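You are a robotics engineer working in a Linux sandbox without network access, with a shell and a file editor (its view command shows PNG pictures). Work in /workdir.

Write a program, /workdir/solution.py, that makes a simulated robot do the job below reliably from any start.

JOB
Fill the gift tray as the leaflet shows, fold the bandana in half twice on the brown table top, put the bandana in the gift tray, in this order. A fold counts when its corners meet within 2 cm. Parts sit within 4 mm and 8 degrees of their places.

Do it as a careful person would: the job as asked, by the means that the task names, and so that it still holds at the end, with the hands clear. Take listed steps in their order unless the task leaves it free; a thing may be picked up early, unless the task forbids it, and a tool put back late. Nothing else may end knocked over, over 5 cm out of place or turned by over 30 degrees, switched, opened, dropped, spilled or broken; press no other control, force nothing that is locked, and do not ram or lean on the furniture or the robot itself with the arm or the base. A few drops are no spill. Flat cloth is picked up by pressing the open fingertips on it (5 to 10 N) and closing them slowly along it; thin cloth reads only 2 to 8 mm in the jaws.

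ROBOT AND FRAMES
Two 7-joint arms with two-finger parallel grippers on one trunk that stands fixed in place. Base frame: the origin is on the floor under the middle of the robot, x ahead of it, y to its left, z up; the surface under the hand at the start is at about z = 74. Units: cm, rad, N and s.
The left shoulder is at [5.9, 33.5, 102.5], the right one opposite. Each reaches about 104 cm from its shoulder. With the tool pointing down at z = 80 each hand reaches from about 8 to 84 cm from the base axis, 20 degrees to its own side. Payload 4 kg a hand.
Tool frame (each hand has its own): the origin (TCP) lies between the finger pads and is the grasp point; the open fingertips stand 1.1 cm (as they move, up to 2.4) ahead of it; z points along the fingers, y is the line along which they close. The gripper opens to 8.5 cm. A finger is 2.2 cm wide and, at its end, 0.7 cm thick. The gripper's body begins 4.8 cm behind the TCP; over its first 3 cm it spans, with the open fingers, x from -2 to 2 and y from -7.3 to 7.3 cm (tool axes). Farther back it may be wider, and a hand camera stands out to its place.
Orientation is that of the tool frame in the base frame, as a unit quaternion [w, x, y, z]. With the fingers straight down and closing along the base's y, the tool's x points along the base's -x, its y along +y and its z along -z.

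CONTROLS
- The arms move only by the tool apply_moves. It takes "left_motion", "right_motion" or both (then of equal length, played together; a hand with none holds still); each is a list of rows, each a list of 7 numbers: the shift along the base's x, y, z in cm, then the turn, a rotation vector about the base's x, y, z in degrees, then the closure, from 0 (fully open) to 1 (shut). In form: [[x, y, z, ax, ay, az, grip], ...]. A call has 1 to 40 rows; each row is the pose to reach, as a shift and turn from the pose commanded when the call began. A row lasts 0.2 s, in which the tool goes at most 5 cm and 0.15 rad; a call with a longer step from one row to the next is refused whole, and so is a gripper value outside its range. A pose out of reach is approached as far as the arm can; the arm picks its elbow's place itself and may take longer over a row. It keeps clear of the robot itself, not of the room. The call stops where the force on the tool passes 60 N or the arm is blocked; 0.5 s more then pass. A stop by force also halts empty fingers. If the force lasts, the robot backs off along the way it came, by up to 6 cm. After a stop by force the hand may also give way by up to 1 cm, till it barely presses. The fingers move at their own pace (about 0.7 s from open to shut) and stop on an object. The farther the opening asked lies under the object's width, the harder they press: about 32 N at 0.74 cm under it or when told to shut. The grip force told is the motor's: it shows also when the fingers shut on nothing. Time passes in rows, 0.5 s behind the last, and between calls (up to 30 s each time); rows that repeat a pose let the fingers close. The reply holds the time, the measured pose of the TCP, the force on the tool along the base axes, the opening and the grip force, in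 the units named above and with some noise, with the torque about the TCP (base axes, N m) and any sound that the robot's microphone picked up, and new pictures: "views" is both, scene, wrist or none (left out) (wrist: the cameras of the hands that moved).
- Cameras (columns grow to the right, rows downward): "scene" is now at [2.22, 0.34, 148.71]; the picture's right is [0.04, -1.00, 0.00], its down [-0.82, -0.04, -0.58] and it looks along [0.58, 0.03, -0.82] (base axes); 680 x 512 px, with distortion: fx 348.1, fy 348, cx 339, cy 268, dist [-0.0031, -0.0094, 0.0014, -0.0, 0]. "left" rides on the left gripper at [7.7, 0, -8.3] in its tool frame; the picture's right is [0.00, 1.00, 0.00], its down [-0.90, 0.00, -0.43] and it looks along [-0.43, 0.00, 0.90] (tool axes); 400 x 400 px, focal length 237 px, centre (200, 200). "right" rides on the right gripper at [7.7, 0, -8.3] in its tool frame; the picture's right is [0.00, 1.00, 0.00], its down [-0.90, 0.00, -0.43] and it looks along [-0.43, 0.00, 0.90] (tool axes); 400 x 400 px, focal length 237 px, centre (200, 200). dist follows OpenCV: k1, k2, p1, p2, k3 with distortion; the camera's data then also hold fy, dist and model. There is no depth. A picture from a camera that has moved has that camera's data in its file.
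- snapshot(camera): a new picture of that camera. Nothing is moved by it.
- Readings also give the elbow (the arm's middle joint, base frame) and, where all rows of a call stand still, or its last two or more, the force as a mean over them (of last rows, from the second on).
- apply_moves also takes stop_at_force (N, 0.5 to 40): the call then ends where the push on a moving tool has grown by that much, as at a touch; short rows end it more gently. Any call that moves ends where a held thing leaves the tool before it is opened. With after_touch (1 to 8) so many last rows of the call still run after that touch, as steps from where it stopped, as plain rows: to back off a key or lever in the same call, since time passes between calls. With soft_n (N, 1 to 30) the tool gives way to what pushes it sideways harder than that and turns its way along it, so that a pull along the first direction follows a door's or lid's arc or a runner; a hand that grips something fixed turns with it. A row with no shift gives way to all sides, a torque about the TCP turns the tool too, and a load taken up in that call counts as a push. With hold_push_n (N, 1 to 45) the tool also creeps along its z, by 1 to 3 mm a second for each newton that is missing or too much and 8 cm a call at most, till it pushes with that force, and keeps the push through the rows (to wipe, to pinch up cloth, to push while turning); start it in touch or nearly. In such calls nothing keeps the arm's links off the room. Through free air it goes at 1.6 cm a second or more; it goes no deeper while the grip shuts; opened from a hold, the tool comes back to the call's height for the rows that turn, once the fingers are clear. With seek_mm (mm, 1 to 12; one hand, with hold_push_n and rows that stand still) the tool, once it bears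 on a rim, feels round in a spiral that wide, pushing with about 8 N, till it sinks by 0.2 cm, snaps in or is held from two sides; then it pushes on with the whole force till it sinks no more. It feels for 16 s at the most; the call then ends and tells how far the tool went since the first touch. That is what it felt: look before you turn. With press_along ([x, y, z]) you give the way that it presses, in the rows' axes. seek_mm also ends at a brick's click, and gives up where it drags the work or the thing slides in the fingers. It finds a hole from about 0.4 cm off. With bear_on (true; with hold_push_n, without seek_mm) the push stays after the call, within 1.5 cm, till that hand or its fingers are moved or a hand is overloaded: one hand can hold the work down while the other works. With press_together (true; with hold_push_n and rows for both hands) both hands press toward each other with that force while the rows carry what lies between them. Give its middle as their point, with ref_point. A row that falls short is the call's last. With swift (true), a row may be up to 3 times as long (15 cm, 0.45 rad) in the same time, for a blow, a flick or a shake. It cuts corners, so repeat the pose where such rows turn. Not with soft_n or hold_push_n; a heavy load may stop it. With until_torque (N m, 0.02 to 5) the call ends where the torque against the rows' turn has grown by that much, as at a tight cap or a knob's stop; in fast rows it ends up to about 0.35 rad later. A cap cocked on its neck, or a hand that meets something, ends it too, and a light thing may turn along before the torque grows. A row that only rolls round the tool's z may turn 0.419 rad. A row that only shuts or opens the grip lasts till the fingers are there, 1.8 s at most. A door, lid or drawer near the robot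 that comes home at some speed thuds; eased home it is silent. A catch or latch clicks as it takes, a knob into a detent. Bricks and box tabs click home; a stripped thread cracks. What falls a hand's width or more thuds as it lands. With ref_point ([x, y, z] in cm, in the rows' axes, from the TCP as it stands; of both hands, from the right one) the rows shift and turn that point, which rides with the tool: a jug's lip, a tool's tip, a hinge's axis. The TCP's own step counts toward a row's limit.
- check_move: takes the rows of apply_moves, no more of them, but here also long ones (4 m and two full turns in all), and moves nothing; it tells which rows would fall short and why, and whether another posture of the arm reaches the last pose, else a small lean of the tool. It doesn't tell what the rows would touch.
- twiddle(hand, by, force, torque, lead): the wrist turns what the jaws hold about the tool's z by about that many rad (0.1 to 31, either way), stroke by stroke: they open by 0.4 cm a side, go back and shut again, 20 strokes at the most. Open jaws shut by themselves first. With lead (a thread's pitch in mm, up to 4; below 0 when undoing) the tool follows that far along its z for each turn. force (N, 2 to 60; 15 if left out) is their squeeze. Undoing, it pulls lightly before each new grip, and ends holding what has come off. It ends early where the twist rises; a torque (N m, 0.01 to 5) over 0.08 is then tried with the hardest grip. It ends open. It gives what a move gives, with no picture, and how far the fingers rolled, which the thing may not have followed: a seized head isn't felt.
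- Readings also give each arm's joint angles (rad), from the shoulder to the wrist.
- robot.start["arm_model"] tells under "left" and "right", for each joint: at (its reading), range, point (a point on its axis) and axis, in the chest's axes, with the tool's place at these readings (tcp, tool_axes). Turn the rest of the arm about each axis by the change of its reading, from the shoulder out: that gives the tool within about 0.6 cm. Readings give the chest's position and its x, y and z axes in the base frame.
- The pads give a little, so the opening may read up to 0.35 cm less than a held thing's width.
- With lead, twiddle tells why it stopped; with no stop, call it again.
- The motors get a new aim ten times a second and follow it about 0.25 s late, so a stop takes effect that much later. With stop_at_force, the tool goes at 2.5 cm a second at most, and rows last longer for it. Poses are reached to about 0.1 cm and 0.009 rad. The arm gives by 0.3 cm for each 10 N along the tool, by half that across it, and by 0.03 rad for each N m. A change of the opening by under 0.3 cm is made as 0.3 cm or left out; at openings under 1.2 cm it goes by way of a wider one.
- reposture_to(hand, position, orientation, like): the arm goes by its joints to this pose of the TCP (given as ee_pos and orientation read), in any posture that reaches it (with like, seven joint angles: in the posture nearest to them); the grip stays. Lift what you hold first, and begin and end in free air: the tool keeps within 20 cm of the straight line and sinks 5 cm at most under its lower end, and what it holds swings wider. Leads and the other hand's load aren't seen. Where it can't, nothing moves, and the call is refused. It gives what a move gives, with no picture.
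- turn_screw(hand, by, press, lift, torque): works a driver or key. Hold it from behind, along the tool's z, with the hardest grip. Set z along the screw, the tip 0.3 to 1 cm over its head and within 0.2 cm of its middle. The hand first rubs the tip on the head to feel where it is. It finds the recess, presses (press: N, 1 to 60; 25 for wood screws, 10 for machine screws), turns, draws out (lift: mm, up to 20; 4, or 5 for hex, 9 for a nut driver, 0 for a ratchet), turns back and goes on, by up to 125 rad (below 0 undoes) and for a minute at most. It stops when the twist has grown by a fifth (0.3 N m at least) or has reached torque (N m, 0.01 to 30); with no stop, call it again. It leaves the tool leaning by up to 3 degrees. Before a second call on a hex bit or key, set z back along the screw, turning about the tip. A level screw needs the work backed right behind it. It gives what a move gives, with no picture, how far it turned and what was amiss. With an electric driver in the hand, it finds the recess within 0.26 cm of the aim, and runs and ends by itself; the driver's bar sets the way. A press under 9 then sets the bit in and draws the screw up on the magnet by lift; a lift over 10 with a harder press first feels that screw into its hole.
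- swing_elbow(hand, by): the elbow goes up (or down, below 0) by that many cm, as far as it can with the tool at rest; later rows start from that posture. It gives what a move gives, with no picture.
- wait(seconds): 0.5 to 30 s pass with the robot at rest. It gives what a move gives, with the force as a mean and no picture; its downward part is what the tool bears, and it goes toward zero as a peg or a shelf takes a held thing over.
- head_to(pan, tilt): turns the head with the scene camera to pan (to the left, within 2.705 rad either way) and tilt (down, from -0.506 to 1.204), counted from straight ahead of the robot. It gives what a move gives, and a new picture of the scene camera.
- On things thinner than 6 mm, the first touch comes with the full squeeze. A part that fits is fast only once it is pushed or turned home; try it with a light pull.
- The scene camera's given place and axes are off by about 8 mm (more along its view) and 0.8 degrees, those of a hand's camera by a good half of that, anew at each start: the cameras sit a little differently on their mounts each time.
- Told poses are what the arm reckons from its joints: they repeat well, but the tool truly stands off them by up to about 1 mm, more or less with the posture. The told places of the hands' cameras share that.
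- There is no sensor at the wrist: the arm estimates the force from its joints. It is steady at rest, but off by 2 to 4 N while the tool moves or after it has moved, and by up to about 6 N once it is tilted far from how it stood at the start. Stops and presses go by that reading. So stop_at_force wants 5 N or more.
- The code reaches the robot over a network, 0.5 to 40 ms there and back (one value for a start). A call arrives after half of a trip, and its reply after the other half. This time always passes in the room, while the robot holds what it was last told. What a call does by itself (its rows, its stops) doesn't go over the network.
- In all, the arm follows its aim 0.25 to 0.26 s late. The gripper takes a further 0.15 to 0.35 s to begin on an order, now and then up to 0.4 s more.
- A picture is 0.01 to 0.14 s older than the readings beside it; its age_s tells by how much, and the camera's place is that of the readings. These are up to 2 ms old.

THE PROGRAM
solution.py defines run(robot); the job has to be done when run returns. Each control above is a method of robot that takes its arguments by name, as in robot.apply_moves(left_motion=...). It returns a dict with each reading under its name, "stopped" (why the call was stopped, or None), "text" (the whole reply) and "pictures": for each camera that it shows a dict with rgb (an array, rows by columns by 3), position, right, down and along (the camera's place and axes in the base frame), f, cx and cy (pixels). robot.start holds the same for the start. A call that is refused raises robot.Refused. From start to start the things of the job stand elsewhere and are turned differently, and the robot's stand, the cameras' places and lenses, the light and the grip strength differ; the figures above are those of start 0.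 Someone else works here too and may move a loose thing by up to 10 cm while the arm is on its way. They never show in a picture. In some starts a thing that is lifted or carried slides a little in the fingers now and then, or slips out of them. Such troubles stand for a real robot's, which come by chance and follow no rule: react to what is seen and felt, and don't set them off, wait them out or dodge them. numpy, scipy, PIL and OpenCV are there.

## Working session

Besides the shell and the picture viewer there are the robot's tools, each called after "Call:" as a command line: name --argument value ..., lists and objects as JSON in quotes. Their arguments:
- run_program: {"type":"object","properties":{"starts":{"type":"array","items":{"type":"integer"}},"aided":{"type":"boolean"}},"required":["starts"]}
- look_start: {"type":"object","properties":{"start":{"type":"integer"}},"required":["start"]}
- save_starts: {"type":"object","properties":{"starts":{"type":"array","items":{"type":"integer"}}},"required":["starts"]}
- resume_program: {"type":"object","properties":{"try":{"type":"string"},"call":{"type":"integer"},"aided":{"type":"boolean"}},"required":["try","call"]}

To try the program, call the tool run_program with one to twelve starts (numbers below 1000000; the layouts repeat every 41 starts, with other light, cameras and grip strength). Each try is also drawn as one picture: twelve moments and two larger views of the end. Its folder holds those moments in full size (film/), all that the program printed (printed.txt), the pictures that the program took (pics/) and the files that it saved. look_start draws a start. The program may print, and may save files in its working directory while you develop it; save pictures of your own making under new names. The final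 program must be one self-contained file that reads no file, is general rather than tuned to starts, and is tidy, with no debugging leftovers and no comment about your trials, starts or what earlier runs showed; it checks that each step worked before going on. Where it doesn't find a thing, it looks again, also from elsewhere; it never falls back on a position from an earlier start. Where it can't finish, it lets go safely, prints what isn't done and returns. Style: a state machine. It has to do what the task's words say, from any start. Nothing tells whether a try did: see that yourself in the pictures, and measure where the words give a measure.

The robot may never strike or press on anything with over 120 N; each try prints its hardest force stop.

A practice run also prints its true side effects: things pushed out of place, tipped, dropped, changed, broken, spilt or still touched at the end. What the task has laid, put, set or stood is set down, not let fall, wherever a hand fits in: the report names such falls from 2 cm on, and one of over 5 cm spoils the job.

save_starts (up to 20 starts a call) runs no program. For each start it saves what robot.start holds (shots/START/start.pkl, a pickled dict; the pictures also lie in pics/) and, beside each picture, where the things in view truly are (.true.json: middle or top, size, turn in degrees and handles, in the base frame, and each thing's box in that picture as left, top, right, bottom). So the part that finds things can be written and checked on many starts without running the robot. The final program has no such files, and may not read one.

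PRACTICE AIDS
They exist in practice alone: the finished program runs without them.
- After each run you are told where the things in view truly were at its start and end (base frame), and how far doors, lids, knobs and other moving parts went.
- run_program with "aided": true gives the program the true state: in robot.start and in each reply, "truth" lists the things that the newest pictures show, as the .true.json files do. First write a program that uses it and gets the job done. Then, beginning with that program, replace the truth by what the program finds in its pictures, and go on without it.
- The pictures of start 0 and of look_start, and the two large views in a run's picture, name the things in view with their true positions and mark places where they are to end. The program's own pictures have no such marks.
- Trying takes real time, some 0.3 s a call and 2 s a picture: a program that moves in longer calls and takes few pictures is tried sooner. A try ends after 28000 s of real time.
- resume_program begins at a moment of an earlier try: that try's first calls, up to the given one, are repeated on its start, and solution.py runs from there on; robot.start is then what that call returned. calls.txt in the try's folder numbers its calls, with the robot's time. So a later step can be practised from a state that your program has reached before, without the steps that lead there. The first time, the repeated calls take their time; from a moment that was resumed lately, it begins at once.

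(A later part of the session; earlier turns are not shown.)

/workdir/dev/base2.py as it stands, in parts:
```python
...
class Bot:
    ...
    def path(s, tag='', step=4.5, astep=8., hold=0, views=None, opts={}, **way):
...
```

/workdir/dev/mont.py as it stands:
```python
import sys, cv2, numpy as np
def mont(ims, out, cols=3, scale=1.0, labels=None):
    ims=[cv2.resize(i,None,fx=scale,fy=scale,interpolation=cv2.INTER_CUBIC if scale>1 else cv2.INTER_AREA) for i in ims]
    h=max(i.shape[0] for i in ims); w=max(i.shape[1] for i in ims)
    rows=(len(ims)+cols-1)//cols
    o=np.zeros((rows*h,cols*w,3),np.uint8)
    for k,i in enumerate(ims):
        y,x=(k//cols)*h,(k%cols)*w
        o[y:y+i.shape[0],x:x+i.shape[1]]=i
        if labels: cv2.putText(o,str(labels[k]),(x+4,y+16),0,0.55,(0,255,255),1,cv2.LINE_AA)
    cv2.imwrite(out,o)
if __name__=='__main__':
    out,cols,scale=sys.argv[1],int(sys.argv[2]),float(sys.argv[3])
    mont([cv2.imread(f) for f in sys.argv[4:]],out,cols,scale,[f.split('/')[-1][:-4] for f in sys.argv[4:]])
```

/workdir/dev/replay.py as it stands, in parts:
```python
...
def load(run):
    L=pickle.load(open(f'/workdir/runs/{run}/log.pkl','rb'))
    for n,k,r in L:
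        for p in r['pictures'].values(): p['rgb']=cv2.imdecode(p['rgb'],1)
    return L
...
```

```bash
cd /workdir && cat src/f_parts.py dev/wrap.py dev/e_parts.py dev/build.sh dev/replay.py dev/vz.py
```

```text
# ---------------------------------------------------------------- handling the parts

PAD_DEPTH = .9                                      # a part is held this far behind the fingertips
SLACK, RELEASE = 1.6, 1.1                           # how much wider than a part the fingers open to take and to leave it


class Seat:
    """Where a part belongs: its host, its pose there, how deep it goes in and how far above the floor it is let go."""

    def __init__(self, host, pose, depth, early=0.):
        self.host, self.pose, self.depth, self.early = host, pose, depth, early


SEATS = {
    'divider': Seat('tray', frame(0, SLOT_Y, TRAY_WALL), TRAY_HEIGHT - TRAY_WALL),
    'insert': Seat('tray', frame(0, INSERT_Y, TRAY_WALL), 3.6, early=1.1),   # no finger fits beside it
    **{name: Seat('insert', frame(x, 0, INSERT_TOP - POCKET_DEPTH), POCKET_DEPTH) for name, x in POCKET_X.items()},
    'pot': Seat('insert', frame(WELL_X, 0, INSERT_TOP - WELL_DEPTH), WELL_DEPTH),
    'gold ring': Seat('insert', frame(PEG_X, 0, INSERT_TOP), PEG_TOP - INSERT_TOP),
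    'silver ring': Seat('insert', frame(PEG_X, 0, INSERT_TOP + RING_HEIGHT), PEG_TOP - INSERT_TOP - RING_HEIGHT)}

# Where a part may be gripped: the point between the pads, the line they close along, the width, and a cost.
ALONG, ACROSS = vec(1, 0, 0), vec(0, 1, 0)
GRIPS = {
    'divider': [((x, 0, z), ACROSS, 1.2, abs(x - 2.5) / 3 + z - 1.9) for x in (2.5, 0, -3, 6) for z in (1.9, 2.6)],
    'insert': [((x, 0, z), side * ACROSS, 5.6, abs(x) / 3 + 3.65 - z) for x in (0, 2, -2, 4, -4) for z in (3.65, 2.5) for side in (1, -1)],
    **dict.fromkeys(POCKET_X, [((0, 0, 2.85), ACROSS, 1.6, 0), ((0, 0, 3.15), ACROSS, 1.6, .5),
                               ((0, 0, 2), ACROSS, 1.6, 1), ((0, 0, 2.4), ALONG, 2.4, 1.5)]),
    'pot': [((0, 0, 2.75), ACROSS, 3.2, 0), ((0, 0, 3.05), ACROSS, 3.2, .7), ((0, 0, 1.9), ACROSS, 3.2, 1)],
    **dict.fromkeys(('gold ring', 'silver ring'), [((0, 0, 1.15), ACROSS, 2.6, 0), ((0, 0, 1.45), ACROSS, 2.6, .8),
                                                   ((0, 0, 1.7), ACROSS, 2.6, 2)])}


class Plan:
    """How a part is taken and where it goes: the tool in the part's frame at either end, and the spins of the part."""

    def __init__(self, thing, width, hold, taking, spin, goal):
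        self.thing, self.width, self.hold, self.taking, self.spin, self.goal = thing, width, hold, taking, spin, goal
        self.slack = SLACK + angle_between(hold.R[:, 1], taking.R[:, 1]) / 25


class Handler:
    """Picks and places rigid parts with the right hand."""

    def __init__(self, body, scene):
        self.body, self.scene, self.arm = body, scene, body.arms['right']
        self.plan = self.grip = None                # grip: the held part in the tool frame

    # ---- planning

    def strain(self, tool):
        """How awkward a tool pose is for the arm."""
        lean, span = angle_between(tool.R[:, 2], -UP), max(self.arm.span(tool), self.arm.span(tool.shifted(7 * UP)))
        if lean > 52 or span > ARM_SPAN[1] or self.arm.span(tool) < ARM_SPAN[0]:
            return np.inf
        twist = (heading(-tool.R[:, 0]) - self.arm.bearing(tool.p)) % 360 - 180
        return (lean / 18) ** 2 + (twist / 140) ** 4 + max(span - 68, 0) / 3

    def crowding(self, thing, pose, tool, openings):
        """How near the hand comes to the table and to other things as it goes in and out."""
        fingers, rest = (np.vstack(group) for group in zip(*map(hand_points, openings)))
        points = tool(np.vstack([fingers, rest]))
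        swept = np.vstack([points, points + 2 * UP, points + 4.5 * UP, points - 2.5 * tool.R[:, 2], points - 5 * tool.R[:, 2]])
        room = min(self.scene.clearance(swept, thing), thing.distance(tool(rest), pose).min())
        return np.inf if min(room, points[:, 2].min() - TABLE) < .12 else .25 / room

    def holds(self, thing):
        for point, closing, width, cost in GRIPS[thing.name]:
            for angle in (0, 10, -10, 20, -20, 30, -30, 45, -45, 60, -60, 90, -90, 120, -120, 135, -135, 180):
                fingers = turn(closing * angle) @ -UP
                axes = np.c_[np.cross(closing, fingers), closing, fingers]
                yield cost, Frame(point + fingers * (PAD_DEPTH - tip_reach(width)), axes), width

    def devise(self, thing, goals):
        """The easiest plan that takes a part to one of the goals (pose, cost); None if there is none."""
        pose, queue, order = self.scene.placed[thing], [], itertools.count()
        for cost, hold, width in self.holds(thing):
            pivot = Frame((0, 0, tip_reach(width) - PAD_DEPTH))
            takings = [(hold @ pivot.turned((skew, 0, 0)) @ pivot.inv, 2 * bool(skew) + abs(skew) / 8) for skew in (0, 12, -12, 22, -22, 32, -32)]
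            places = sorted(((c + 1.5 * self.strain(goal @ hold), goal) for goal, c in goals), key=lambda entry: entry[0])
            if places[0][0] < np.inf:
                picks = sorted(((c + self.strain(pose @ frame(yaw=spin) @ taking), spin, taking) for spin in thing.spins
                                for taking, c in takings), key=lambda entry: entry[0])
                heapq.heappush(queue, (cost + picks[0][0] + places[0][0], next(order), (cost, hold, width, picks, places)))
        tried = 0
        while queue and queue[0][0] < np.inf and tried < 60:
            total, _, entry = heapq.heappop(queue)
            if isinstance(entry, Plan):
                tried += 1
                if self.body.can_go('right', self.way_of(entry)):
                    print('  plan', thing.name, round(total, 1), entry.hold.p, 'lean', *[s.lean for s in self.stances(entry)], 'yaw', *[round(s.yaw) for s in self.stances(entry)])  #D
                    return entry
                continue
            cost, hold, width, picks, places = entry
            places = [(c + self.crowding(thing, goal, goal @ hold, (width, width + RELEASE)), goal) for c, goal in places[:16] if c < np.inf]
            for c, spin, taking in picks[:16] if min(c for c, _ in places) < np.inf else []:
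                plans = [(d, Plan(thing, width, hold, taking, spin, goal)) for d, goal in places if c + d < np.inf]
                if plans:
                    c += self.crowding(thing, pose, pose @ frame(yaw=spin) @ taking, (width, width + plans[0][1].slack))
                for d, plan in plans:
                    take, leave = self.stances(plan)
                    heapq.heappush(queue, (cost + c + d + abs(take.yaw - leave.yaw) / 400, next(order), plan))
        return None

    def stances(self, plan):
        taken = self.scene.placed[plan.thing] @ frame(yaw=plan.spin)
        return self.arm.stance(taken @ plan.taking, plan.width + plan.slack), self.arm.stance(plan.goal @ plan.hold, 0)

    def way_of(self, plan):
        take, leave = self.stances(plan)
        before = take.but(by=-7 * take.tool.R[:, 2])
        return self.scene.way(self.body.stance('right'), before) + [take] + self.scene.way(take, leave)

    def seat_goals(self, thing):
        seat = SEATS[thing.name]
        pose = (self.scene.placed[self.scene.things[seat.host]] @ seat.pose).shifted(seat.early * UP)
        return [(pose @ frame(yaw=spin), 0) for spin in thing.spins]

    # ---- doing

    def take(self, plan):
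        """Looks at the part once more from close by, and grips and lifts it. False if it had been moved."""
        body, scene, thing = self.body, self.scene, plan.thing
        take, expected = self.stances(plan)[0], scene.placed[thing]
        scene.travel('right', take.but(by=-7 * take.tool.R[:, 2]))
        view = body.view('right')
        scene.update(view)
        if thing not in scene.placed or not scene.confirm(thing, view):
            scene.placed.pop(thing, None)
            return False
        pose = scene.placed[thing]
        if norm(pose.p - expected.p) > .7 or norm(turn_of(pose.R @ expected.R.T)) > 8:
            return False
        take = Stance.of((pose @ frame(yaw=plan.spin) @ plan.taking), take.yaw, take.opening)
        body.move('right', take.but(by=-4 * take.tool.R[:, 2]))
        if body.go({'right': [take]}, step=.5, rest=1, stop_at_force=7):
            body.move('right', take.but(by=-7 * take.tool.R[:, 2]))
            return False
        tool, pose = body.tool('right'), pose @ frame(yaw=plan.spin)
        body.grip('right', 0)
        print('  take', tool.p - take.p, 'width', body.width('right'))  #D
        if abs(body.width('right') - plan.width + .1) > .35:
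            self.let_go(plan.width + plan.slack)
            return False
        squared = tool @ plan.taking.inv @ plan.hold
        self.plan, self.grip = plan, Frame((squared.inv(pose.p) * (1, 0, 1)), plan.hold.R.T)
        del scene.placed[thing]
        body.move('right', body.stance('right').but(by=1.5 * UP), step=.75)
        return True

    def let_go(self, opening):
        body = self.body
        body.grip('right', opening)
        stance = body.stance('right')
        self.grip = None
        body.move('right', stance.but(by=2.5 * UP), stance.but(by=7 * UP), step=2, rest=1)

    def measure(self, views, host):
        """Fits the held part and its host in the same pictures, so that the camera's errors drop out."""
        scene, thing, tool = self.scene, self.plan.thing, views[-1].tool
        if self.body.width('right') < self.plan.width - .5:
            raise Trouble(f'the {thing.name} has slipped from the fingers')
        placed = {**scene.placed, thing: tool @ self.grip}
        held = fit(views[-1:], placed, {thing: (placed[thing], freedom((.3, .06, .08), (.4, 1, .5), tool.R))})[thing]
        grip, self.grip = self.grip, tool.inv @ placed[thing]
        seen = fit(views[-1:], placed, {host: (placed[host], freedom((.3, .3, .05), (.1, .1, 2)))}, sigmas=(3, 2, 1.4, 1))[host]
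        print('  held', held[0], round(held[1], 2), self.grip.p - grip.p, turn_of(self.grip.R @ grip.R.T), 'host', seen[0], round(seen[1], 2),  #D
              placed[host].p - scene.placed[host].p, turn_of(placed[host].R @ scene.placed[host].R.T))  #D
        scene.put(host, placed[host])

    def seat(self):
        """Carries the held part to its seat and sets it in."""
        body, scene, plan = self.body, self.scene, self.plan
        thing, seat = plan.thing, SEATS[plan.thing.name]
        host = scene.things[seat.host]
        local = scene.placed[host].inv @ plan.goal
        yaw = self.arm.stance(plan.goal @ plan.hold, 0).yaw
        entry = seat.depth - seat.early

        def above(height):
            return Stance.of((scene.placed[host] @ local @ self.grip.inv).shifted(height * UP), yaw, 0)

        scene.travel('right', above(entry + (4 if seat.host == 'insert' else 9)))
        self.measure([body.view('right')], host)
        body.move('right', above(entry + 1), step=2, rest=1)
        self.measure([body.view('right')], host)
        body.home_in('right', above(entry + .4))
        stopped = body.go({'right': [above(entry - .5)]}, step=.15, stop_at_force=6) or \
            body.go({'right': [above(0 if seat.early else -.5)]}, step=.25, stop_at_force=6)
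        print('! seat', thing.name, body.tool('right').p - above(0).p, stopped, body.reading['right_force'])  #D
        if body.tool('right').p[2] - above(0).p[2] > entry - .5:
            self.measure([body.view('right')], host)
            print('! off', body.tool('right').p - above(0).p)  #D
            body.go({'right': [body.stance('right')] * 3}, hold_push_n=10, seek_mm=3)
            print('! seek', body.tool('right').p - above(0).p, body.reading['text'][-300:])  #D
        scene.placed[thing] = (scene.placed[host] @ local).shifted(-seat.early * UP)
        scene.hosts[thing] = host
        self.let_go(plan.width + RELEASE)
        view = body.view('right')
        scene.confirm(host, view)
        return scene.confirm(thing, view)


# ---- development only
import pickle, time, traceback, sys
np.set_printoptions(precision=2, suppress=True, linewidth=200)
NM={'gift tray':'tray','divider bar':'divider','velvet insert':'insert','hand cream pot':'pot','gold scarf ring':'gold ring','silver scarf ring':'silver ring','leaflet':'leaflet','bandana':'bandana',**{c+' miniature':c for c in POCKET_X}}
class Logged:
    def __init__(s, robot):
        s.r=robot; s.log=[]; s.truth={}; s.start=robot.start; s.Refused=robot.Refused; s.n=0; s.f=open('calls.log','w'); s.keep('start',{},robot.start); s.t0=time.time()
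    def keep(s,name,kw,rep):
        for t in rep.get('truth',[]):
            if 'top' not in t: s.truth[NM.get(t['name'],t['name'])]=t
        r=dict(rep); r['pictures']={k:{**p,'rgb':cv2.imencode('.png',np.asarray(p['rgb']))[1]} for k,p in rep.get('pictures',{}).items()}
        s.log.append((name,kw,r))
    def __getattr__(s,name):
        def call(**kw):
            rep=getattr(s.r,name)(**kw); s.keep(name,kw,rep); s.n+=1
            line=f"{s.n} {name[:5]} t{rep.get('time_s',0):.1f} r{time.time()-s.t0:.0f} "+' '.join(f'{k}={v}' for k,v in kw.items() if 'motion' not in k)
            for h in HANDS:
                if h+'_motion' in kw: line+=f" {h[0]}[{len(kw[h+'_motion'])}] {np.array(rep[h+'_ee_pos'])} F{rep[h+'_force']} w{rep[h+'_gripper_width']} g{rep[h+'_grasp_force']} q{np.round(rep[h+'_joint angles'],1)[[2,5,6]]}"
            s.f.write(line+' '+str(rep.get('stopped') or '')+'\n'); s.f.flush()
            return rep
        return call
class Tee:
    def __init__(s,f): s.f=f; s.o=sys.stdout
    def write(s,t): s.f.write(t)
    def flush(s): s.f.flush()
def compare(scene,truth):
    for t,p in scene.placed.items():
        if t.name in truth and t.name!='leaflet':
            u=truth[t.name]; per=360/len(t.spins)
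            print('  err',t.name,(p.p[:2]-u['centre'][:2]),round((heading(p.R[:,0])-u['yaw']+per/2)%per-per/2,1) if per>20 else '')
_run=globals().get('run')
def run(robot):
    global LOG
    LOG=Logged(robot); out=sys.stdout; sys.stdout=Tee(LOG.f); end='ok'
    try: (globals().get('exp') or _run)(LOG)
    except Exception: end=traceback.format_exc()[-600:]; traceback.print_exc(file=sys.stdout)
    finally:
        sys.stdout=out; pickle.dump(LOG.log,open('log.pkl','wb')); LOG.f.close()
        print(end); print('\n'.join(l for l in open('calls.log').read().split('\n') if l.startswith('!'))[-900:])
def exp(robot):
    body=Body(robot); scene=Scene(body); H=Handler(body,scene)
    scene.survey()
    for name in PARTS:
        thing=scene.things[name]
        for k in range(3):
            if thing not in scene.placed: scene.locate(thing)
            t0=time.time(); plan=H.devise(thing,H.seat_goals(thing)); print('  devise',round(time.time()-t0,1))
            if plan is None: print('! no plan',name); return
            if H.take(plan): break
        else: print('! no take',name); return
        ok=H.seat()
        if not ok: print('! not seated',name)
    scene.park('right')
cd /workdir; cat src/*.py dev/wrap.py "$@" > solution.py; python3 -m py_compile solution.py
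import sys,os,pickle,cv2,numpy as np
class Done(Exception): pass
def load(run):
    L=pickle.load(open(f'/workdir/runs/{run}/log.pkl','rb'))
    for n,k,r in L:
        for p in r['pictures'].values(): p['rgb']=cv2.imdecode(p['rgb'],1)
    return L
class Replay:
    class Refused(Exception): pass
    def __init__(s,run): s.L=load(run); s.start=s.L[0][2]; s.i=0
    def __getattr__(s,name):
        def call(**kw):
            s.i+=1
            while s.i<len(s.L) and s.L[s.i][0]!=name and name=='snapshot': s.i+=1
            if s.i>=len(s.L): raise Done()
            if s.L[s.i][0]!=name: s.i-=1
            return s.L[s.i][2]
        return call
if __name__=='__main__':
    os.makedirs('/workdir/tmp/rp',exist_ok=True); os.chdir('/workdir/tmp/rp')
    G={}; exec(compile(open('/workdir/solution.py').read(),'/workdir/solution.py','exec'),G)
    for r in sys.argv[1:]:
        G['run'](Replay(r)); print('==',r); print(''.join(l for l in open('calls.log') if not l[0].isdigit()))
import sys; sys.path.insert(0,'/workdir/dev')
from replay import *
from mont import mont
exec(open('/workdir/solution.py').read())
CC=dict(brown=(30,60,100),gold=(0,200,255),green=(0,200,0),teal=(180,180,0),blue=(255,60,0),red=(60,0,200),pale=(255,255,255),black=(50,50,50))
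def classes(v):
    im=np.full(v.rgb.shape,(128,0,128),np.uint8)
    for k,c in CC.items(): im[v.colour[k]]=c
    return im
def views(run,cam='right',camera=None):
    camera=camera or Camera(); out=[]
    for i,(n,k,r) in enumerate(load(run)):
        if n=='snapshot' and cam in r['pictures']:
            if cam=='scene': v=View(r['pictures'][cam],camera)
            else:
                r={**last,**r}; w,x,y,z=r[cam+'_orientation']; v=View(r['pictures'][cam],camera,Frame(r[cam+'_ee_pos'],Rotation.from_quat([x,y,z,w]).as_matrix()),r[cam+'_gripper_width'])
            v.i=i; v.raw=r['pictures'][cam]['rgb'][:,:,::-1].copy(); v.truth=r.get('truth'); out.append(v)
        elif 'left_ee_pos' in r: last=r
    return out
```

Call:
run_program --starts '[0,1]' --aided true

```text
start 0: the program ran to its end; ended at 250 s after 177 calls; force stops 0; side effects: none; picture: runs/013_start0/film.png
truly, at the start (base frame, cm): gift tray middle [55.1, -31.2, 75.5], turned 78.0 degrees; divider bar middle [66.0, -1.5, 75.8], turned -90.0 degrees; velvet insert middle [52.6, -9.8, 77.3], turned -174.0 degrees; yellow miniature middle [70.9, -9.4, 76.5], turned -170.0 degrees; green miniature middle [49.9, -1.0, 76.5], turned 21.0 degrees; blue miniature middle [43.3, -1.8, 76.5], turned 80.0 degrees; pink miniature middle [62.0, 2.0, 76.5], turned 62.0 degrees; hand cream pot middle [51.4, 8.2, 75.6], turned 172.0 degrees; gold scarf ring middle [35.7, -11.8, 74.7], turned -62.0 degrees; silver scarf ring middle [42.2, 9.1, 74.7], turned 12.0 degrees; bandana middle [56.4, 33.0, 74.2], its own corners [[38.9, 47.7, 74.2], [41.2, 16.0, 74.1], [73.7, 17.4, 74.3], [71.8, 50.4, 74.1]], 94% lying open; brown table top top [70.5, 2.0, 74.0], turned -90.0 degrees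; gift tray top [58.9, -32.0, 74.4], turned 78.0 degrees
truly, at the end (base frame, cm): gift tray middle [55.1, -31.1, 75.5], turned 78.0 degrees; divider bar middle [48.4, -29.7, 76.2], turned -102.0 degrees; velvet insert middle [44.7, -28.7, 77.7], turned 78.0 degrees; yellow miniature middle [43.0, -36.8, 79.1], turned -102.0 degrees; green miniature middle [43.6, -33.6, 79.1], turned 78.0 degrees; blue miniature middle [44.2, -30.7, 79.1], turned 78.0 degrees; pink miniature middle [45.0, -27.6, 79.1], turned 79.0 degrees; hand cream pot middle [45.7, -24.1, 78.2], turned 175.0 degrees; gold scarf ring middle [46.4, -20.5, 78.9], turned -62.0 degrees; silver scarf ring middle [46.5, -20.6, 80.4], turned 18.0 degrees; bandana middle [56.4, 33.0, 74.2], its own corners [[38.9, 47.7, 74.2], [41.2, 16.0, 74.1], [73.7, 17.4, 74.3], [71.8, 50.4, 74.1]], 94% lying open; brown table top top [70.5, 2.0, 74.0], turned -90.0 degrees; gift tray top [58.8, -31.9, 74.4], turned 78.0 degrees
ok
 along as the tool got [-1.3, -1.6, 0.4]
! seat pink [-0.03  0.02 -0.09] stopped in row 7 (right hand): the force on the tool changed by as much as was asked; the commanded pose now lies on the row's line, as far along as the tool got [-0.6, -1.5, 0.6]
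! seat pot [ 0.02 -0.01 -0.02] stopped in row 7 (right hand): the force on the tool changed by as much as was asked; the commanded pose now lies on the row's line, as far along as the tool got [-1.3, -2.3, 1.5]
! seat gold ring [ 0.01  0.03 -0.14] stopped in row 12 (right hand): the force on the tool changed by as much as was asked; the commanded pose now lies on the row's line, as far along as the tool got [-1.8, -0.3, 0.8]
! seat silver ring [-0.    0.04 -0.03] stopped in row 6 (right hand): the force on the tool changed by as much as was asked; the commanded pose now lies on the row's line, as far along as the tool got [-1.0, -1.1, 0.3]

start 1: the program ran to its end; ended at 314 s after 182 calls; force stops 0; side effects: none; picture: runs/013_start1/film.png
truly, at the start (base frame, cm): gift tray middle [57.3, -46.0, 75.5], turned 7.0 degrees; divider bar middle [75.4, -11.4, 75.8], turned 138.0 degrees; velvet insert middle [58.5, -18.8, 77.3], turned -88.0 degrees; yellow miniature middle [72.9, -23.9, 76.5], turned 59.0 degrees; green miniature middle [47.9, -17.9, 76.5], turned -78.0 degrees; blue miniature middle [48.7, -13.5, 76.5], turned 12.0 degrees; pink miniature middle [44.1, 0.3, 76.5], turned 64.0 degrees; hand cream pot middle [38.7, -20.5, 75.6], turned -6.0 degrees; gold scarf ring middle [37.2, -8.1, 74.7], turned -85.0 degrees; silver scarf ring middle [45.9, -23.4, 74.7], turned 53.0 degrees; bandana middle [56.5, 23.1, 74.2], its own corners [[38.4, 37.1, 74.2], [42.0, 5.5, 74.1], [74.4, 8.2, 74.3], [71.2, 41.1, 74.1]], 94% lying open; brown table top top [70.5, -8.0, 74.0], turned -90.0 degrees; gift tray top [57.7, -49.8, 74.4], turned 7.0 degrees; leaflet middle [86.6, -43.8, 87.3], turned -91.0 degrees
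truly, at the end (base frame, cm): gift tray middle [58.3, -50.2, 75.5], turned 8.0 degrees; divider bar middle [57.7, -45.4, 76.2], turned -173.0 degrees; velvet insert middle [57.1, -40.4, 77.2], turned 1.0 degrees; yellow miniature middle [48.9, -38.2, 77.7], turned -3.0 degrees; green miniature middle [48.4, -33.4, 74.8], turned 105.0 degrees; blue miniature middle [50.9, -27.6, 74.8], turned 37.0 degrees; pink miniature middle [57.2, -37.5, 76.9], turned 8.0 degrees; hand cream pot middle [61.4, -37.9, 76.5], turned 3.0 degrees; gold scarf ring middle [63.7, -37.8, 75.7], turned -83.0 degrees; silver scarf ring middle [63.6, -35.9, 77.7], turned 42.0 degrees; bandana middle [56.5, 23.1, 74.2], its own corners [[38.4, 37.1, 74.2], [42.0, 5.5, 74.1], [74.4, 8.2, 74.3], [71.2, 41.1, 74.1]], 94% lying open; brown table top top [70.5, -8.0, 74.0], turned -90.0 degrees; gift tray top [58.8, -54.0, 74.4], turned 8.0 degrees
ok
1.5, 1.8]
! off [0.05 0.27 2.24]
! seek [-0.64  0.59  1.19] ce the first touch: [-0.71, 0.29, -1.0]
! not seated blue
! seat pink [0.03 0.04 1.77] stopped in row 6 (right hand): the force on the tool changed by as much as was asked; the commanded pose now lies on the row's line, as far along as the tool got [-1.7, 0.1, 0.1]
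! off [0.02 0.2  1.77]
! seek [0.26 0.19 0.48] e the first touch: [0.22, -0.03, -1.24]
! seat pot [-0.03  0.04  1.65] stopped in row 5 (right hand): the force on the tool changed by as much as was asked; the commanded pose now lies on the row's line, as far along as the tool got [-1.7, 0.7, 1.8]
! off [-0.04  0.06  1.64]
! seek [0.06 0.53 0.46] ce the first touch: [0.07, 0.47, -1.15]
! not seated pot
! seat gold ring [-0.    0.07 -0.13] None [-1.9, -1.1, 4.6]
! not seated gold ring
! seat silver ring [-0.08 -0.06 -0.45] None [-1.2, -0.3, -1.5]
! not seated silver ring
```

```bash
cd /workdir && cut -c1-230 runs/013_start1/calls.log | sed -n '25,130p'
```

```text
  found insert 21850 0.99 266 0.85 [ 58.13 -18.33  73.99] -87.9
  found tray 19905 0.96 45 0.61 [ 56.86 -46.26  74.  ] 7.1
  found insert 5923 0.93 364 0.95 [ 57.84 -18.56  73.99] -87.8
mount [ 0.3   0.33 -0.15 -0.28  0.08 -0.01] [('insert', (np.int64(1683), np.float64(0.9728323699421966))), ('tray', (np.int64(248), np.float64(0.6509186351706037))), ('divider', (np.int64(212), np.float64(0.9506726457399103)))]
ribs 8.792476
  found green 2355 0.7 279 0.96 [ 47.78 -17.97  74.01] 104.1
  found blue 2767 0.68 326 0.96 [ 48.55 -13.48  74.01] 14.3
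  found pink 1427 0.71 204 0.94 [43.94  0.37 74.  ] 66.2
  found yellow 322 0.48 92 0.55 [37.22 -8.17 74.  ] -125.7
  found yellow 1189 0.94 302 0.98 [ 72.87 -23.91  74.01] 59.3
  found pot 1564 0.96 154 0.86 [ 38.54 -20.57  74.  ] -34.1
  found gold ring 798 0.87 103 1.0 [37.05 -8.11 74.  ] 44.7
  found silver ring 997 0.94 190 1.0 [ 45.76 -23.37  74.01] -24.7
mount [ 0.3   0.32 -0.13 -0.28  0.07 -0.02]
  plan divider 2.1 [2.77 0.   3.44] lean [ 7.41 -6.72] [9.92 1.31] yaw 138 188
  devise 0.2
16 apply t37.9 r53  r[20] [67.77 -8.58 89.58] F[-0.2, -2.4, 1.0] w3.09 g0.1 q[ 0.4  1.3 -0.9] 
17 apply t39.5 r55  r[5] [72.35 -8.63 84.31] F[-2.0, 0.6, -0.4] w2.79 g0.0 q[ 0.4  1.3 -1. ] 
18 snaps t0.0 r55 camera=right 
  confirm divider 92 1.0 [-0.02 -0.04 -0.  ]
  confirm yellow 70 0.95 [-0.06 -0.12  0.  ]
  confirm divider 92 1.0 [-0. -0. -0.]
19 apply t40.5 r56  r[1] [72.69 -9.05 81.34] F[-1.9, -1.0, -0.7] w2.79 g0.0 q[ 0.5  1.3 -1. ] 
20 apply t42.9 r58 stop_at_force=7 r[9] [73.2  -9.48 77.48] F[0.1, -1.0, 0.0] w2.79 g0.1 q[ 0.5  1.2 -1. ] 
21 apply t44.2 r59  r[1] [73.2  -9.47 77.48] F[0.2, -0.9, 0.2] w1.19 g26.0 q[ 0.5  1.2 -1. ] 
  take [-0.    0.01  0.04] width 1.19
22 apply t45.1 r61  r[2] [73.25 -9.46 79.01] F[-3.9, 0.1, -1.4] w1.19 g27.2 q[ 0.5  1.2 -1. ] 
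23 apply t48.6 r66  r[14] [ 53.61 -40.5   89.46] F[-1.0, 0.8, 0.3] w1.19 g26.9 q[-0.1  0.7  0.3] 
24 snaps t0.0 r66 camera=right 
  held 33 0.75 [ 0.03  0.02 -0.01] [-0.23  0.22 -0.15] host 40 0.85 [-0.01  0.08 -0.02] [0.01 0.   0.04]
25 apply t50.5 r69  r[6] [ 53.68 -40.43  81.37] F[-0.6, 1.0, -1.6] w1.19 g26.9 q[-0.1  0.5  0.3] 
26 snaps t0.0 r70 camera=right 
  held 32 0.76 [ 0.02 -0.01 -0.01] [-0.29  0.07 -0.12] host 2 0.13 [-0.01  0.11  0.  ] [ 0.   -0.    0.26]
27 apply t51.5 r71  r[2] [ 53.61 -40.31  80.89] F[-0.6, -1.0, -1.1] w1.19 g26.7 q[-0.1  0.5  0.3] 
  home [0.01 0.01 0.04] [ 0.08 -0.09 -0.21]
28 apply t53.7 r74 stop_at_force=6 r[7] [ 53.63 -40.32  80.36] F[-2.2, -0.9, 0.4] w1.19 g26.5 q[-0.1  0.5  0.3] stopped in row 7 (right hand): the force on the tool changed by as much as was asked; the commanded pose now lies on t
! seat divider [0.03 0.   2.51] stopped in row 7 (right hand): the force on the tool changed by as much as was asked; the commanded pose now lies on the row's line, as far along as the tool got [-2.2, -0.9, 0.4]
29 snaps t0.0 r75 camera=right 
  held 33 0.79 [-0.03  0.01  0.01] [-0.19 -0.12 -0.16] host 3 0.21 [-0.    0.01  0.  ] [ 0.    0.   -0.24]
! off [-0.01 -0.02  2.5 ]
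30 apply t69.2 r96 hold_push_n=10 seek_mm=3 r[3] [ 53.8  -40.58  78.74] F[0.4, 0.2, 0.5] w1.19 g27.1 q[-0.2  0.3  0.4] stopped in row 3 (right hand): it sank and bears again, or is held from two sides; the commanded pose is now th
! seek [ 0.16 -0.28  0.88] ince the first touch: [0.09, -0.24, -1.54]
chest position: [0.01, 0.0, 102.48]
chest axes: [[1.0, 0.0, 0.0], [0.0, 1.0, 0.0], [0.0, 0.0, 1.0]]
head pan, tilt: [-0.101, 0.949]
stopped in row 3 (right hand): it sank and bears again, or is held from two sides; the commanded pose is now the measured one
31 apply t70.4 r98  r[1] [ 53.79 -40.58  78.73] F[0.3, 0.3, -0.7] w2.28 g0.0 q[-0.2  0.3  0.4] 
32 apply t72.1 r99  r[6] [ 53.8  -40.51  85.77] F[-2.1, 1.8, -1.8] w2.28 g0.1 q[-0.2  0.5  0.4] 
33 snaps t0.0 r100 camera=right 
  confirm tray 37 0.9 [ 0.18 -0.04 -0.  ]
  confirm divider 65 0.89 [-0.19 -0.1  -0.  ]
  plan insert 1.6 [0.   0.   4.75] lean [0. 0.] [0.   0.01] yaw 92 187
  devise 0.4
34 apply t76.3 r105  r[16] [ 58.4  -18.82  85.71] F[0.0, 0.3, -2.9] w7.28 g0.1 q[ 0.3  1.  -1.6] 
35 snaps t0.0 r106 camera=right 
  confirm insert 301 0.95 [0.01 0.02 0.  ]
  confirm green 80 0.98 [-0.02  0.05 -0.  ]
  confirm silver ring 51 1.0 [-0.01  0.    0.  ]
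  confirm insert 301 0.95 [ 0. -0.  0.]
36 apply t77.2 r107  r[1] [ 58.41 -18.68  82.74] F[-1.6, -1.1, -2.3] w7.28 g0.0 q[ 0.3  0.9 -1.6] 
37 apply t79.6 r110 stop_at_force=7 r[9] [ 58.45 -18.74  78.7 ] F[-0.8, -1.4, 0.5] w7.28 g0.0 q[ 0.3  0.9 -1.6] 
38 apply t81.4 r112  r[1] [ 58.48 -18.73  78.78] F[-0.7, -1.6, 0.3] w5.47 g26.4 q[ 0.3  0.9 -1.6] 
  take [ 0.03 -0.03 -0.05] width 5.47
39 apply t82.4 r115  r[2] [ 58.43 -18.71  80.28] F[-0.6, -1.4, -1.2] w5.47 g26.3 q[ 0.3  0.9 -1.6] 
40 apply t85.9 r122  r[15] [ 56.18 -36.08  91.67] F[-1.3, -0.8, -1.8] w5.47 g26.3 q[-0.   1.1  0.2] 
41 snaps t0.0 r123 camera=right 
  held 220 0.77 [-0.07 -0.01  0.04] [-0.07  0.3   0.04] host 10 1.0 [-0.01 -0.   -0.  ] [ 0.   -0.   -0.02]
42 apply t87.5 r126  r[5] [ 56.18 -36.03  83.66] F[-1.3, -0.8, -2.1] w5.47 g26.4 q[-0.   0.9  0.2] 
43 snaps t0.0 r127 camera=right 
  held 224 0.79 [ 0.02 -0.02 -0.01] [-0.09 -0.01 -0.14] host 4 1.0 [0.01 0.   0.  ] [-0.    0.    0.11]
44 apply t88.5 r129  r[2] [ 56.21 -36.14  83.07] F[-0.5, 0.3, -2.1] w5.47 g26.1 q[-0.   0.8  0.2] 
  home [-0.   -0.05 -0.02] [-0.02 -0.19 -0.02]
45 apply t89.5 r131  r[2] [ 56.22 -36.03  83.09] F[-0.8, 0.2, -2.3] w5.47 g25.9 q[-0.   0.8  0.2] 
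  home [ 0.01  0.06 -0.  ] [-0.02 -0.19 -0.02]
46 apply t90.4 r133  r[2] [ 56.22 -36.13  83.15] F[-0.2, 0.3, -2.0] w5.47 g26.4 q[-0.   0.9  0.2] 
  home [ 0.01 -0.04  0.06] [-0.05  0.27 -0.02]
47 apply t92.3 r137 stop_at_force=6 r[7] [ 56.26 -36.03  82.17] F[-1.1, -1.5, -1.1] w5.47 g26.2 q[-0.   0.8  0.2] 
48 apply t94.5 r142 stop_at_force=6 r[8] [ 56.13 -36.12  80.83] F[-1.2, 1.6, -0.2] w5.47 g26.5 q[-0.   0.8  0.2] stopped in row 8 (right hand): the force on the tool changed by as much as was asked; the commanded pose now lies on 
! seat insert [-0.08 -0.03  0.64] stopped in row 8 (right hand): the force on the tool changed by as much as was asked; the commanded pose now lies on the row's line, as far along as the tool got [-1.2, 1.6, -0.2]
49 apply t95.7 r144  r[1] [ 56.24 -36.12  80.79] F[0.2, 1.3, -1.6] w6.73 g0.0 q[-0.   0.8  0.2] 
50 apply t97.4 r146  r[6] [ 56.19 -36.18  87.83] F[0.1, -1.6, -0.5] w6.73 g0.0 q[-0.1  1.   0.2] 
51 snaps t0.0 r147 camera=right 
  confirm tray 37 0.88 [ 0.   -0.05 -0.  ]
  confirm insert 123 0.39 [ 0.11 -0.46  0.  ]
! not seated insert
  plan yellow 1.3 [0.  0.  4.4] lean [ 0. -0.] [0.   0.01] yaw 239 187
  devise 0.3
52 apply t100.7 r150  r[12] [ 72.82 -24.04  85.38] F[0.2, -0.1, -1.2] w3.23 g0.0 q[-0.2  1.4  0.8] 
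53 snaps t0.0 r151 camera=right 
  confirm yellow 77 1.0 [-0.04  0.05 -0.  ]
  confirm yellow 77 1.0 [ 0.  0. -0.]
54 apply t101.5 r152  r[1] [ 72.87 -23.99  82.6 ] F[-1.1, -0.7, -0.2] w3.23 g0.0 q[-0.2  1.3  0.8] 
55 apply t104.1 r154 stop_at_force=7 r[10] [ 72.66 -23.88  78.19] F[-2.1, -1.6, -1.1] w3.23 g0.0 q[-0.2  1.2  0.7] 
56 apply t105.4 r156  r[1] [ 72.66 -23.88  78.21] F[-2.1, -1.6, -0.9] w1.6 g27.0 q[-0.2  1.2  0.7] 
  take [-0.11  0.09 -0.22] width 1.6
57 apply t106.3 r157  r[2] [ 72.7  -23.91  79.75] F[-1.8, -1.5, -1.8] w1.6 g26.9 q[-0.2  1.2  0.7] 
58 apply t109.7 r163  r[14] [ 48.02 -37.09  86.35] F[-1.4, 1.4, -0.7] w1.6 g26.7 q[-0.   0.8  0.2] 
59 snaps t0.0 r164 camera=right 
  held 29 0.83 [ 0.05  0.01 -0.01] [-0.06  0.16  0.04] host 55 0.27 [-0.07 -0.25 -0.01] [ 0.  -0.  -0.8]
60 apply t110.9 r166  r[3] [ 47.97 -37.2   83.28] F[-1.9, -0.1, -0.8] w1.6 g26.3 q[-0.   0.7  0.2] 
61 snaps t0.0 r167 camera=right 
  held 32 0.7 [ 0.1  -0.02 -0.03] [-0.04  0.64 -0.02] host 65 0.38 [0.08 0.08 0.  ] [-0.    0.    0.72]
62 apply t111.9 r169  r[2] [ 48.01 -37.18  82.96] F[-1.9, -0.1, 5.6] w1.6 g27.0 q[-0.   0.7  0.2] 
  home [0.02 0.08 0.27] [ 0.41 -0.21 -0.31]
63 apply t112.9 r170  r[2] [ 48.04 -37.16  82.9 ] F[-3.2, 0.8, 9.9] w1.6 g27.1 q[-0.   0.7  0.2] 
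  home [0.05 0.1  0.21] [-0.17 -0.13  0.27]
```

View /workdir/runs/013_start0/film.png

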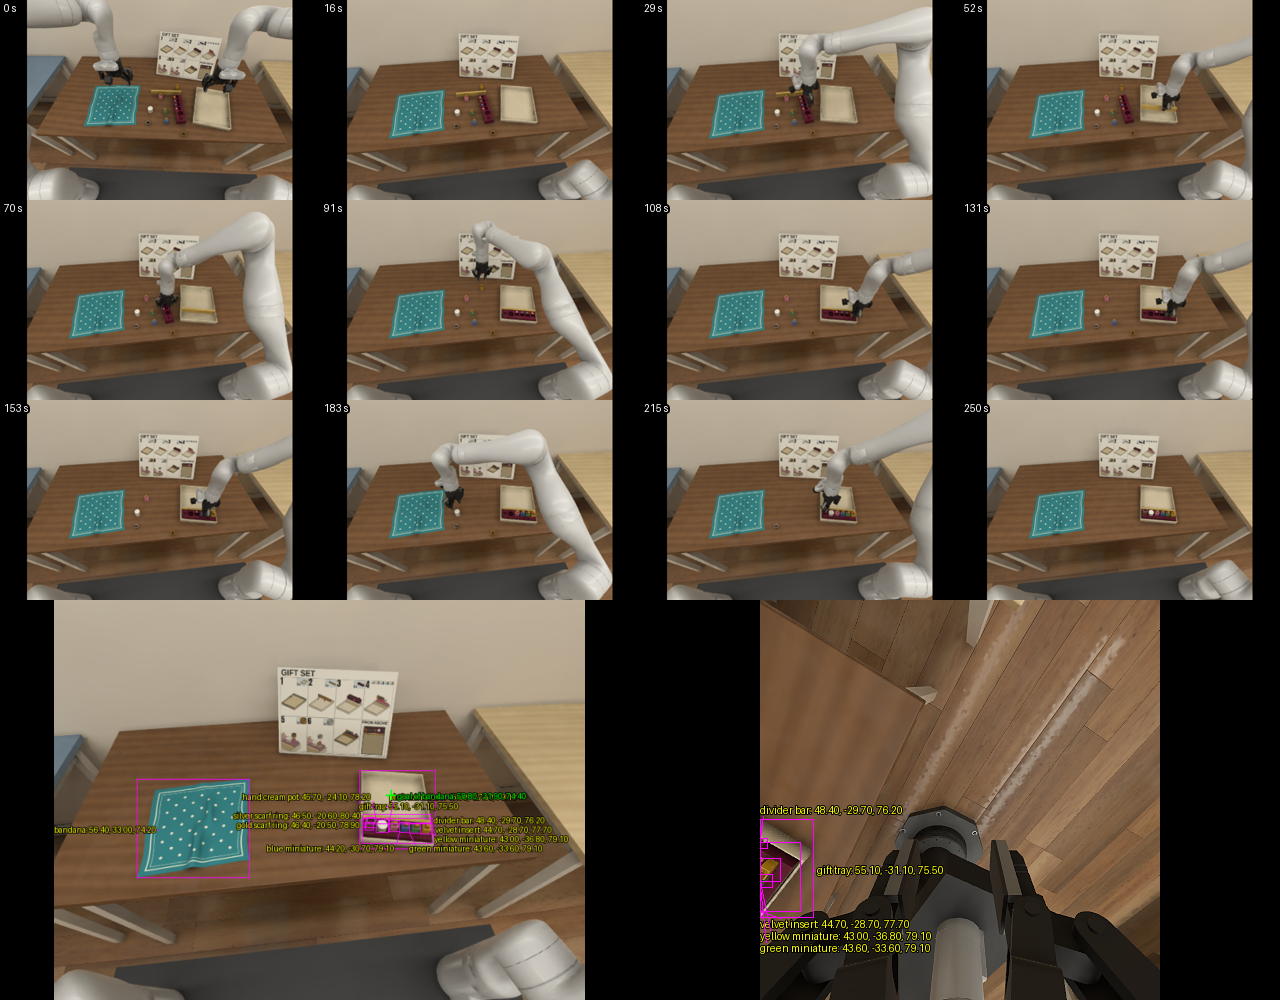

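```bash
cd /workdir && grep -v '^[0-9]' runs/013_start0/calls.log | cut -c1-150 | grep -E 'held|seat|take|plan|home'; cat > dev/show.py <<'EOF'
import sys; sys.path.insert(0,'/workdir/dev')
from replay import *
from mont import mont
run=sys.argv[1]; L=load(run); ims=[]
for i in map(int,sys.argv[4:]):
    for k,p in L[i][2]['pictures'].items():
        im=p['rgb'][:,:,::-1].copy(); cv2.putText(im,str(i),(5,15),0,.5,(255,255,255),1); fn=f'/workdir/tmp/s_{len(ims)}.png'; cv2.imwrite(fn,im); ims.append(fn)
os.system(f'python3 /workdir/dev/mont.py /workdir/tmp/m.png {sys.argv[2]} {sys.argv[3]} '+' '.join(ims))
EOF
python3 dev/show.py 013_start1 4 1 24 26 29 33 41 43 51 59
```

```text
  plan divider 0.7 [2.5  0.   3.46] lean [ 0. -0.] [-0.  0.] yaw 270 258
  take [-0.01 -0.03 -0.11] width 1.22
  held 37 0.92 [0.02 0.04 0.05] [-0.08 -0.21 -0.06] host 34 1.0 [-0.03  0.09 -0.  ] [0.   0.   0.23]
  held 28 0.93 [-0.04  0.02  0.03] [ 0.06 -0.21 -0.08] host 17 1.0 [ 0.01 -0.01  0.  ] [-0.   -0.    0.01]
  home [ 0.06  0.05 -0.02] [-0.1   0.02  0.25]
  home [-0.03 -0.05  0.03] [ 0.15  0.08 -0.  ]
  home [-0.04 -0.05  0.02] [ 0.15  0.08 -0.  ]
! seat divider [0.03 0.03 0.04] stopped in row 11 (right hand): the force on the tool changed by as much as was asked; the commanded pose now lies on 
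  plan insert 1.9 [0.   0.   4.75] lean [0.01 0.  ] [-0.  0.] yaw 186 78
  take [-0.06 -0.05 -0.04] width 5.47
  held 222 0.79 [ 0.14 -0.02  0.02] [-0.03  0.27 -0.03] host 13 1.0 [-0.02 -0.08  0.01] [ 0.   -0.    0.23]
  held 219 0.78 [-0.01  0.01  0.05] [ 0.05  0.02 -0.05] host 4 1.0 [ 0.  0. -0.] [-0.   -0.   -0.23]
  home [-0.05 -0.06  0.05] [-0.22 -0.04  0.14]
  home [0.   0.03 0.02] [0.28 0.07 0.22]
  home [ 0.05  0.   -0.01] [ 0.28  0.07 -0.27]
! seat insert [-0.08 -0.04 -0.08] None [-0.7, -1.8, -0.1]
  plan yellow 2.1 [0.  0.  4.4] lean [0. 0.] [0. 0.] yaw 190 258
  take [ 0.04  0.04 -0.04] width 1.6
  held 24 0.69 [-0.09  0.02 -0.01] [0.07 0.33 0.01] host 199 0.91 [-0.02  0.07  0.02] [-0.01  0.   -0.11]
  held 27 0.77 [-0.04  0.    0.02] [ 0.05 -0.24 -0.01] host 172 0.99 [ 0.01 -0.    0.05] [-0.01 -0.   -0.06]
  home [ 0.08 -0.06 -0.02] [0.05 0.19 0.37]
  home [-0.03  0.06 -0.02] [ 0.05  0.19 -0.11]
  home [-0.05 -0.06 -0.02] [-0.   -0.3  -0.11]
! seat yellow [-0.01 -0.01 -0.09] stopped in row 7 (right hand): the force on the tool changed by as much as was asked; the commanded pose now lies on
  plan green 1.1 [0.  0.  4.4] lean [ 0. -0.] [ 0.   -0.01] yaw 204 258
  take [-0.04 -0.03  0.04] width 1.6
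  held 32 0.86 [-0.07  0.04  0.01] [ 0.13  0.34 -0.01] host 181 0.95 [-0.03 -0.02 -0.02] [0.  0.  0.2]
  held 33 0.92 [-0.    0.04  0.01] [0.1  0.19 0.02] host 153 0.96 [-0.01  0.01  0.03] [ 0.    0.   -0.14]
  home [-0.07  0.04  0.01] [-0.24  0.2   0.28]
  home [0.03 0.03 0.02] [-0.16  0.11  0.28]
  home [ 0.   -0.06 -0.01] [ 0.32  0.06 -0.2 ]
! seat green [ 0.03  0.02 -0.07] stopped in row 7 (right hand): the force on the tool changed by as much as was asked; the commanded pose now lies on 
  plan blue 0.9 [0.  0.  4.4] lean [ 0. -0.] [ 0.   -0.01] yaw 259 258
  take [ 0.01  0.04 -0.04] width 1.6
  held 34 0.92 [ 0.06 -0.    0.01] [ 0.06 -0.1  -0.05] host 149 0.91 [ 0.01  0.   -0.01] [ 0.01 -0.    0.01]
  held 36 0.97 [-0.    0.05  0.01] [ 0.13 -0.06 -0.01] host 128 0.96 [-0.    0.01  0.  ] [0.01 0.   0.01]
  home [ 0.02  0.06 -0.02] [ 0.01  0.04 -0.3 ]
  home [ 0.02 -0.02 -0.03] [ 0.01  0.04 -0.3 ]
  home [ 0.02 -0.01 -0.04] [0.01 0.04 0.19]
! seat blue [-0.03  0.04 -0.06] stopped in row 7 (right hand): the force on the tool changed by as much as was asked; the commanded pose now lies on t
  plan pink 0.9 [0.  0.  4.4] lean [-0. -0.] [0.   0.01] yaw 238 259
  take [ 0.04 -0.01 -0.  ] width 1.6
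  held 32 0.86 [0.02 0.03 0.  ] [ 0.11  0.13 -0.01] host 118 0.83 [0.   0.03 0.02] [ 0.01 -0.   -0.21]
  held 34 0.92 [-0.01  0.03 -0.  ] [ 0.08 -0.11  0.  ] host 103 0.83 [0.01 0.01 0.04] [ 0.02 -0.01  0.06]
  home [-0.   -0.01 -0.03] [0.   0.03 0.43]
  home [ 0.08 -0.04 -0.02] [ 0.01  0.03 -0.14]
  home [-0.03  0.03  0.05] [ 0.01  0.03 -0.14]
! seat pink [-0.03  0.02 -0.09] stopped in row 7 (right hand): the force on the tool changed by as much as was asked; the commanded pose now lies on t
  plan pot 1.1 [0.   0.   4.21] lean [ 0. -0.] [0.01 0.04] yaw 224 229
  take [-0.04 -0.05 -0.01] width 3.15
  held 36 0.95 [ 0.06  0.06 -0.05] [ 0.1   0.39 -0.  ] host 123 0.88 [ 0.06 -0.01  0.01] [ 0.01 -0.02 -0.07]
  held 35 0.9 [ 0.    0.03 -0.01] [ 0.07  0.17 -0.  ] host 99 0.83 [ 0.   -0.02 -0.01] [-0.01 -0.01 -0.22]
  home [ 0.02 -0.02 -0.07] [ 0.08 -0.13 -0.1 ]
! seat pot [ 0.02 -0.01 -0.02] stopped in row 7 (right hand): the force on the tool changed by as much as was asked; the commanded pose now lies on th
  plan gold ring 1.1 [0.   0.   2.66] lean [ 0. -0.] [0.04 0.04] yaw 229 228
  take [ 0.04 -0.05  0.06] width 2.55
  held 29 0.71 [-0.05  0.02 -0.01] [ 0.01 -0.11  0.  ] host 64 0.84 [-0.04  0.    0.  ] [0.   0.   0.16]
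  held 31 0.79 [ 0.07  0.06 -0.01] [ 0.05 -0.21  0.  ] host 46 0.94 [ 0.05  0.01 -0.01] [-0.01 -0.    0.19]
  home [-0.01 -0.04 -0.02] [-0.18  0.46  0.1 ]
  home [ 0.01  0.07 -0.03] [-0.05 -0.11  0.1 ]
  home [-0.01 -0.06 -0.02] [-0.2  -0.06  0.1 ]
! seat gold ring [ 0.01  0.03 -0.14] stopped in row 12 (right hand): the force on the tool changed by as much as was asked; the commanded pose now lie
  plan silver ring 1.1 [0.   0.   2.66] lean [-0.  0.] [0.04 0.04] yaw 222 228
  take [ 0.08 -0.01 -0.03] width 2.58
  held 37 0.9 [-0.06  0.04 -0.03] [ 0.04 -0.27  0.  ] host 49 0.71 [-0.   -0.04 -0.01] [-0.    0.    0.04]
  held 39 0.95 [ 0.03  0.02 -0.02] [ 0.01 -0.19  0.  ] host 28 0.74 [-0.    0.01 -0.  ] [-0.   -0.    0.01]
  home [ 0.05 -0.05  0.07] [0.26 0.15 0.32]
  home [0.01 0.07 0.  ] [-0.38 -0.39 -0.2 ]
  home [-0.02 -0.07 -0.05] [0.26 0.15 0.32]
! seat silver ring [-0.    0.04 -0.03] stopped in row 6 (right hand): the force on the tool changed by as much as was asked; the commanded pose now li
```

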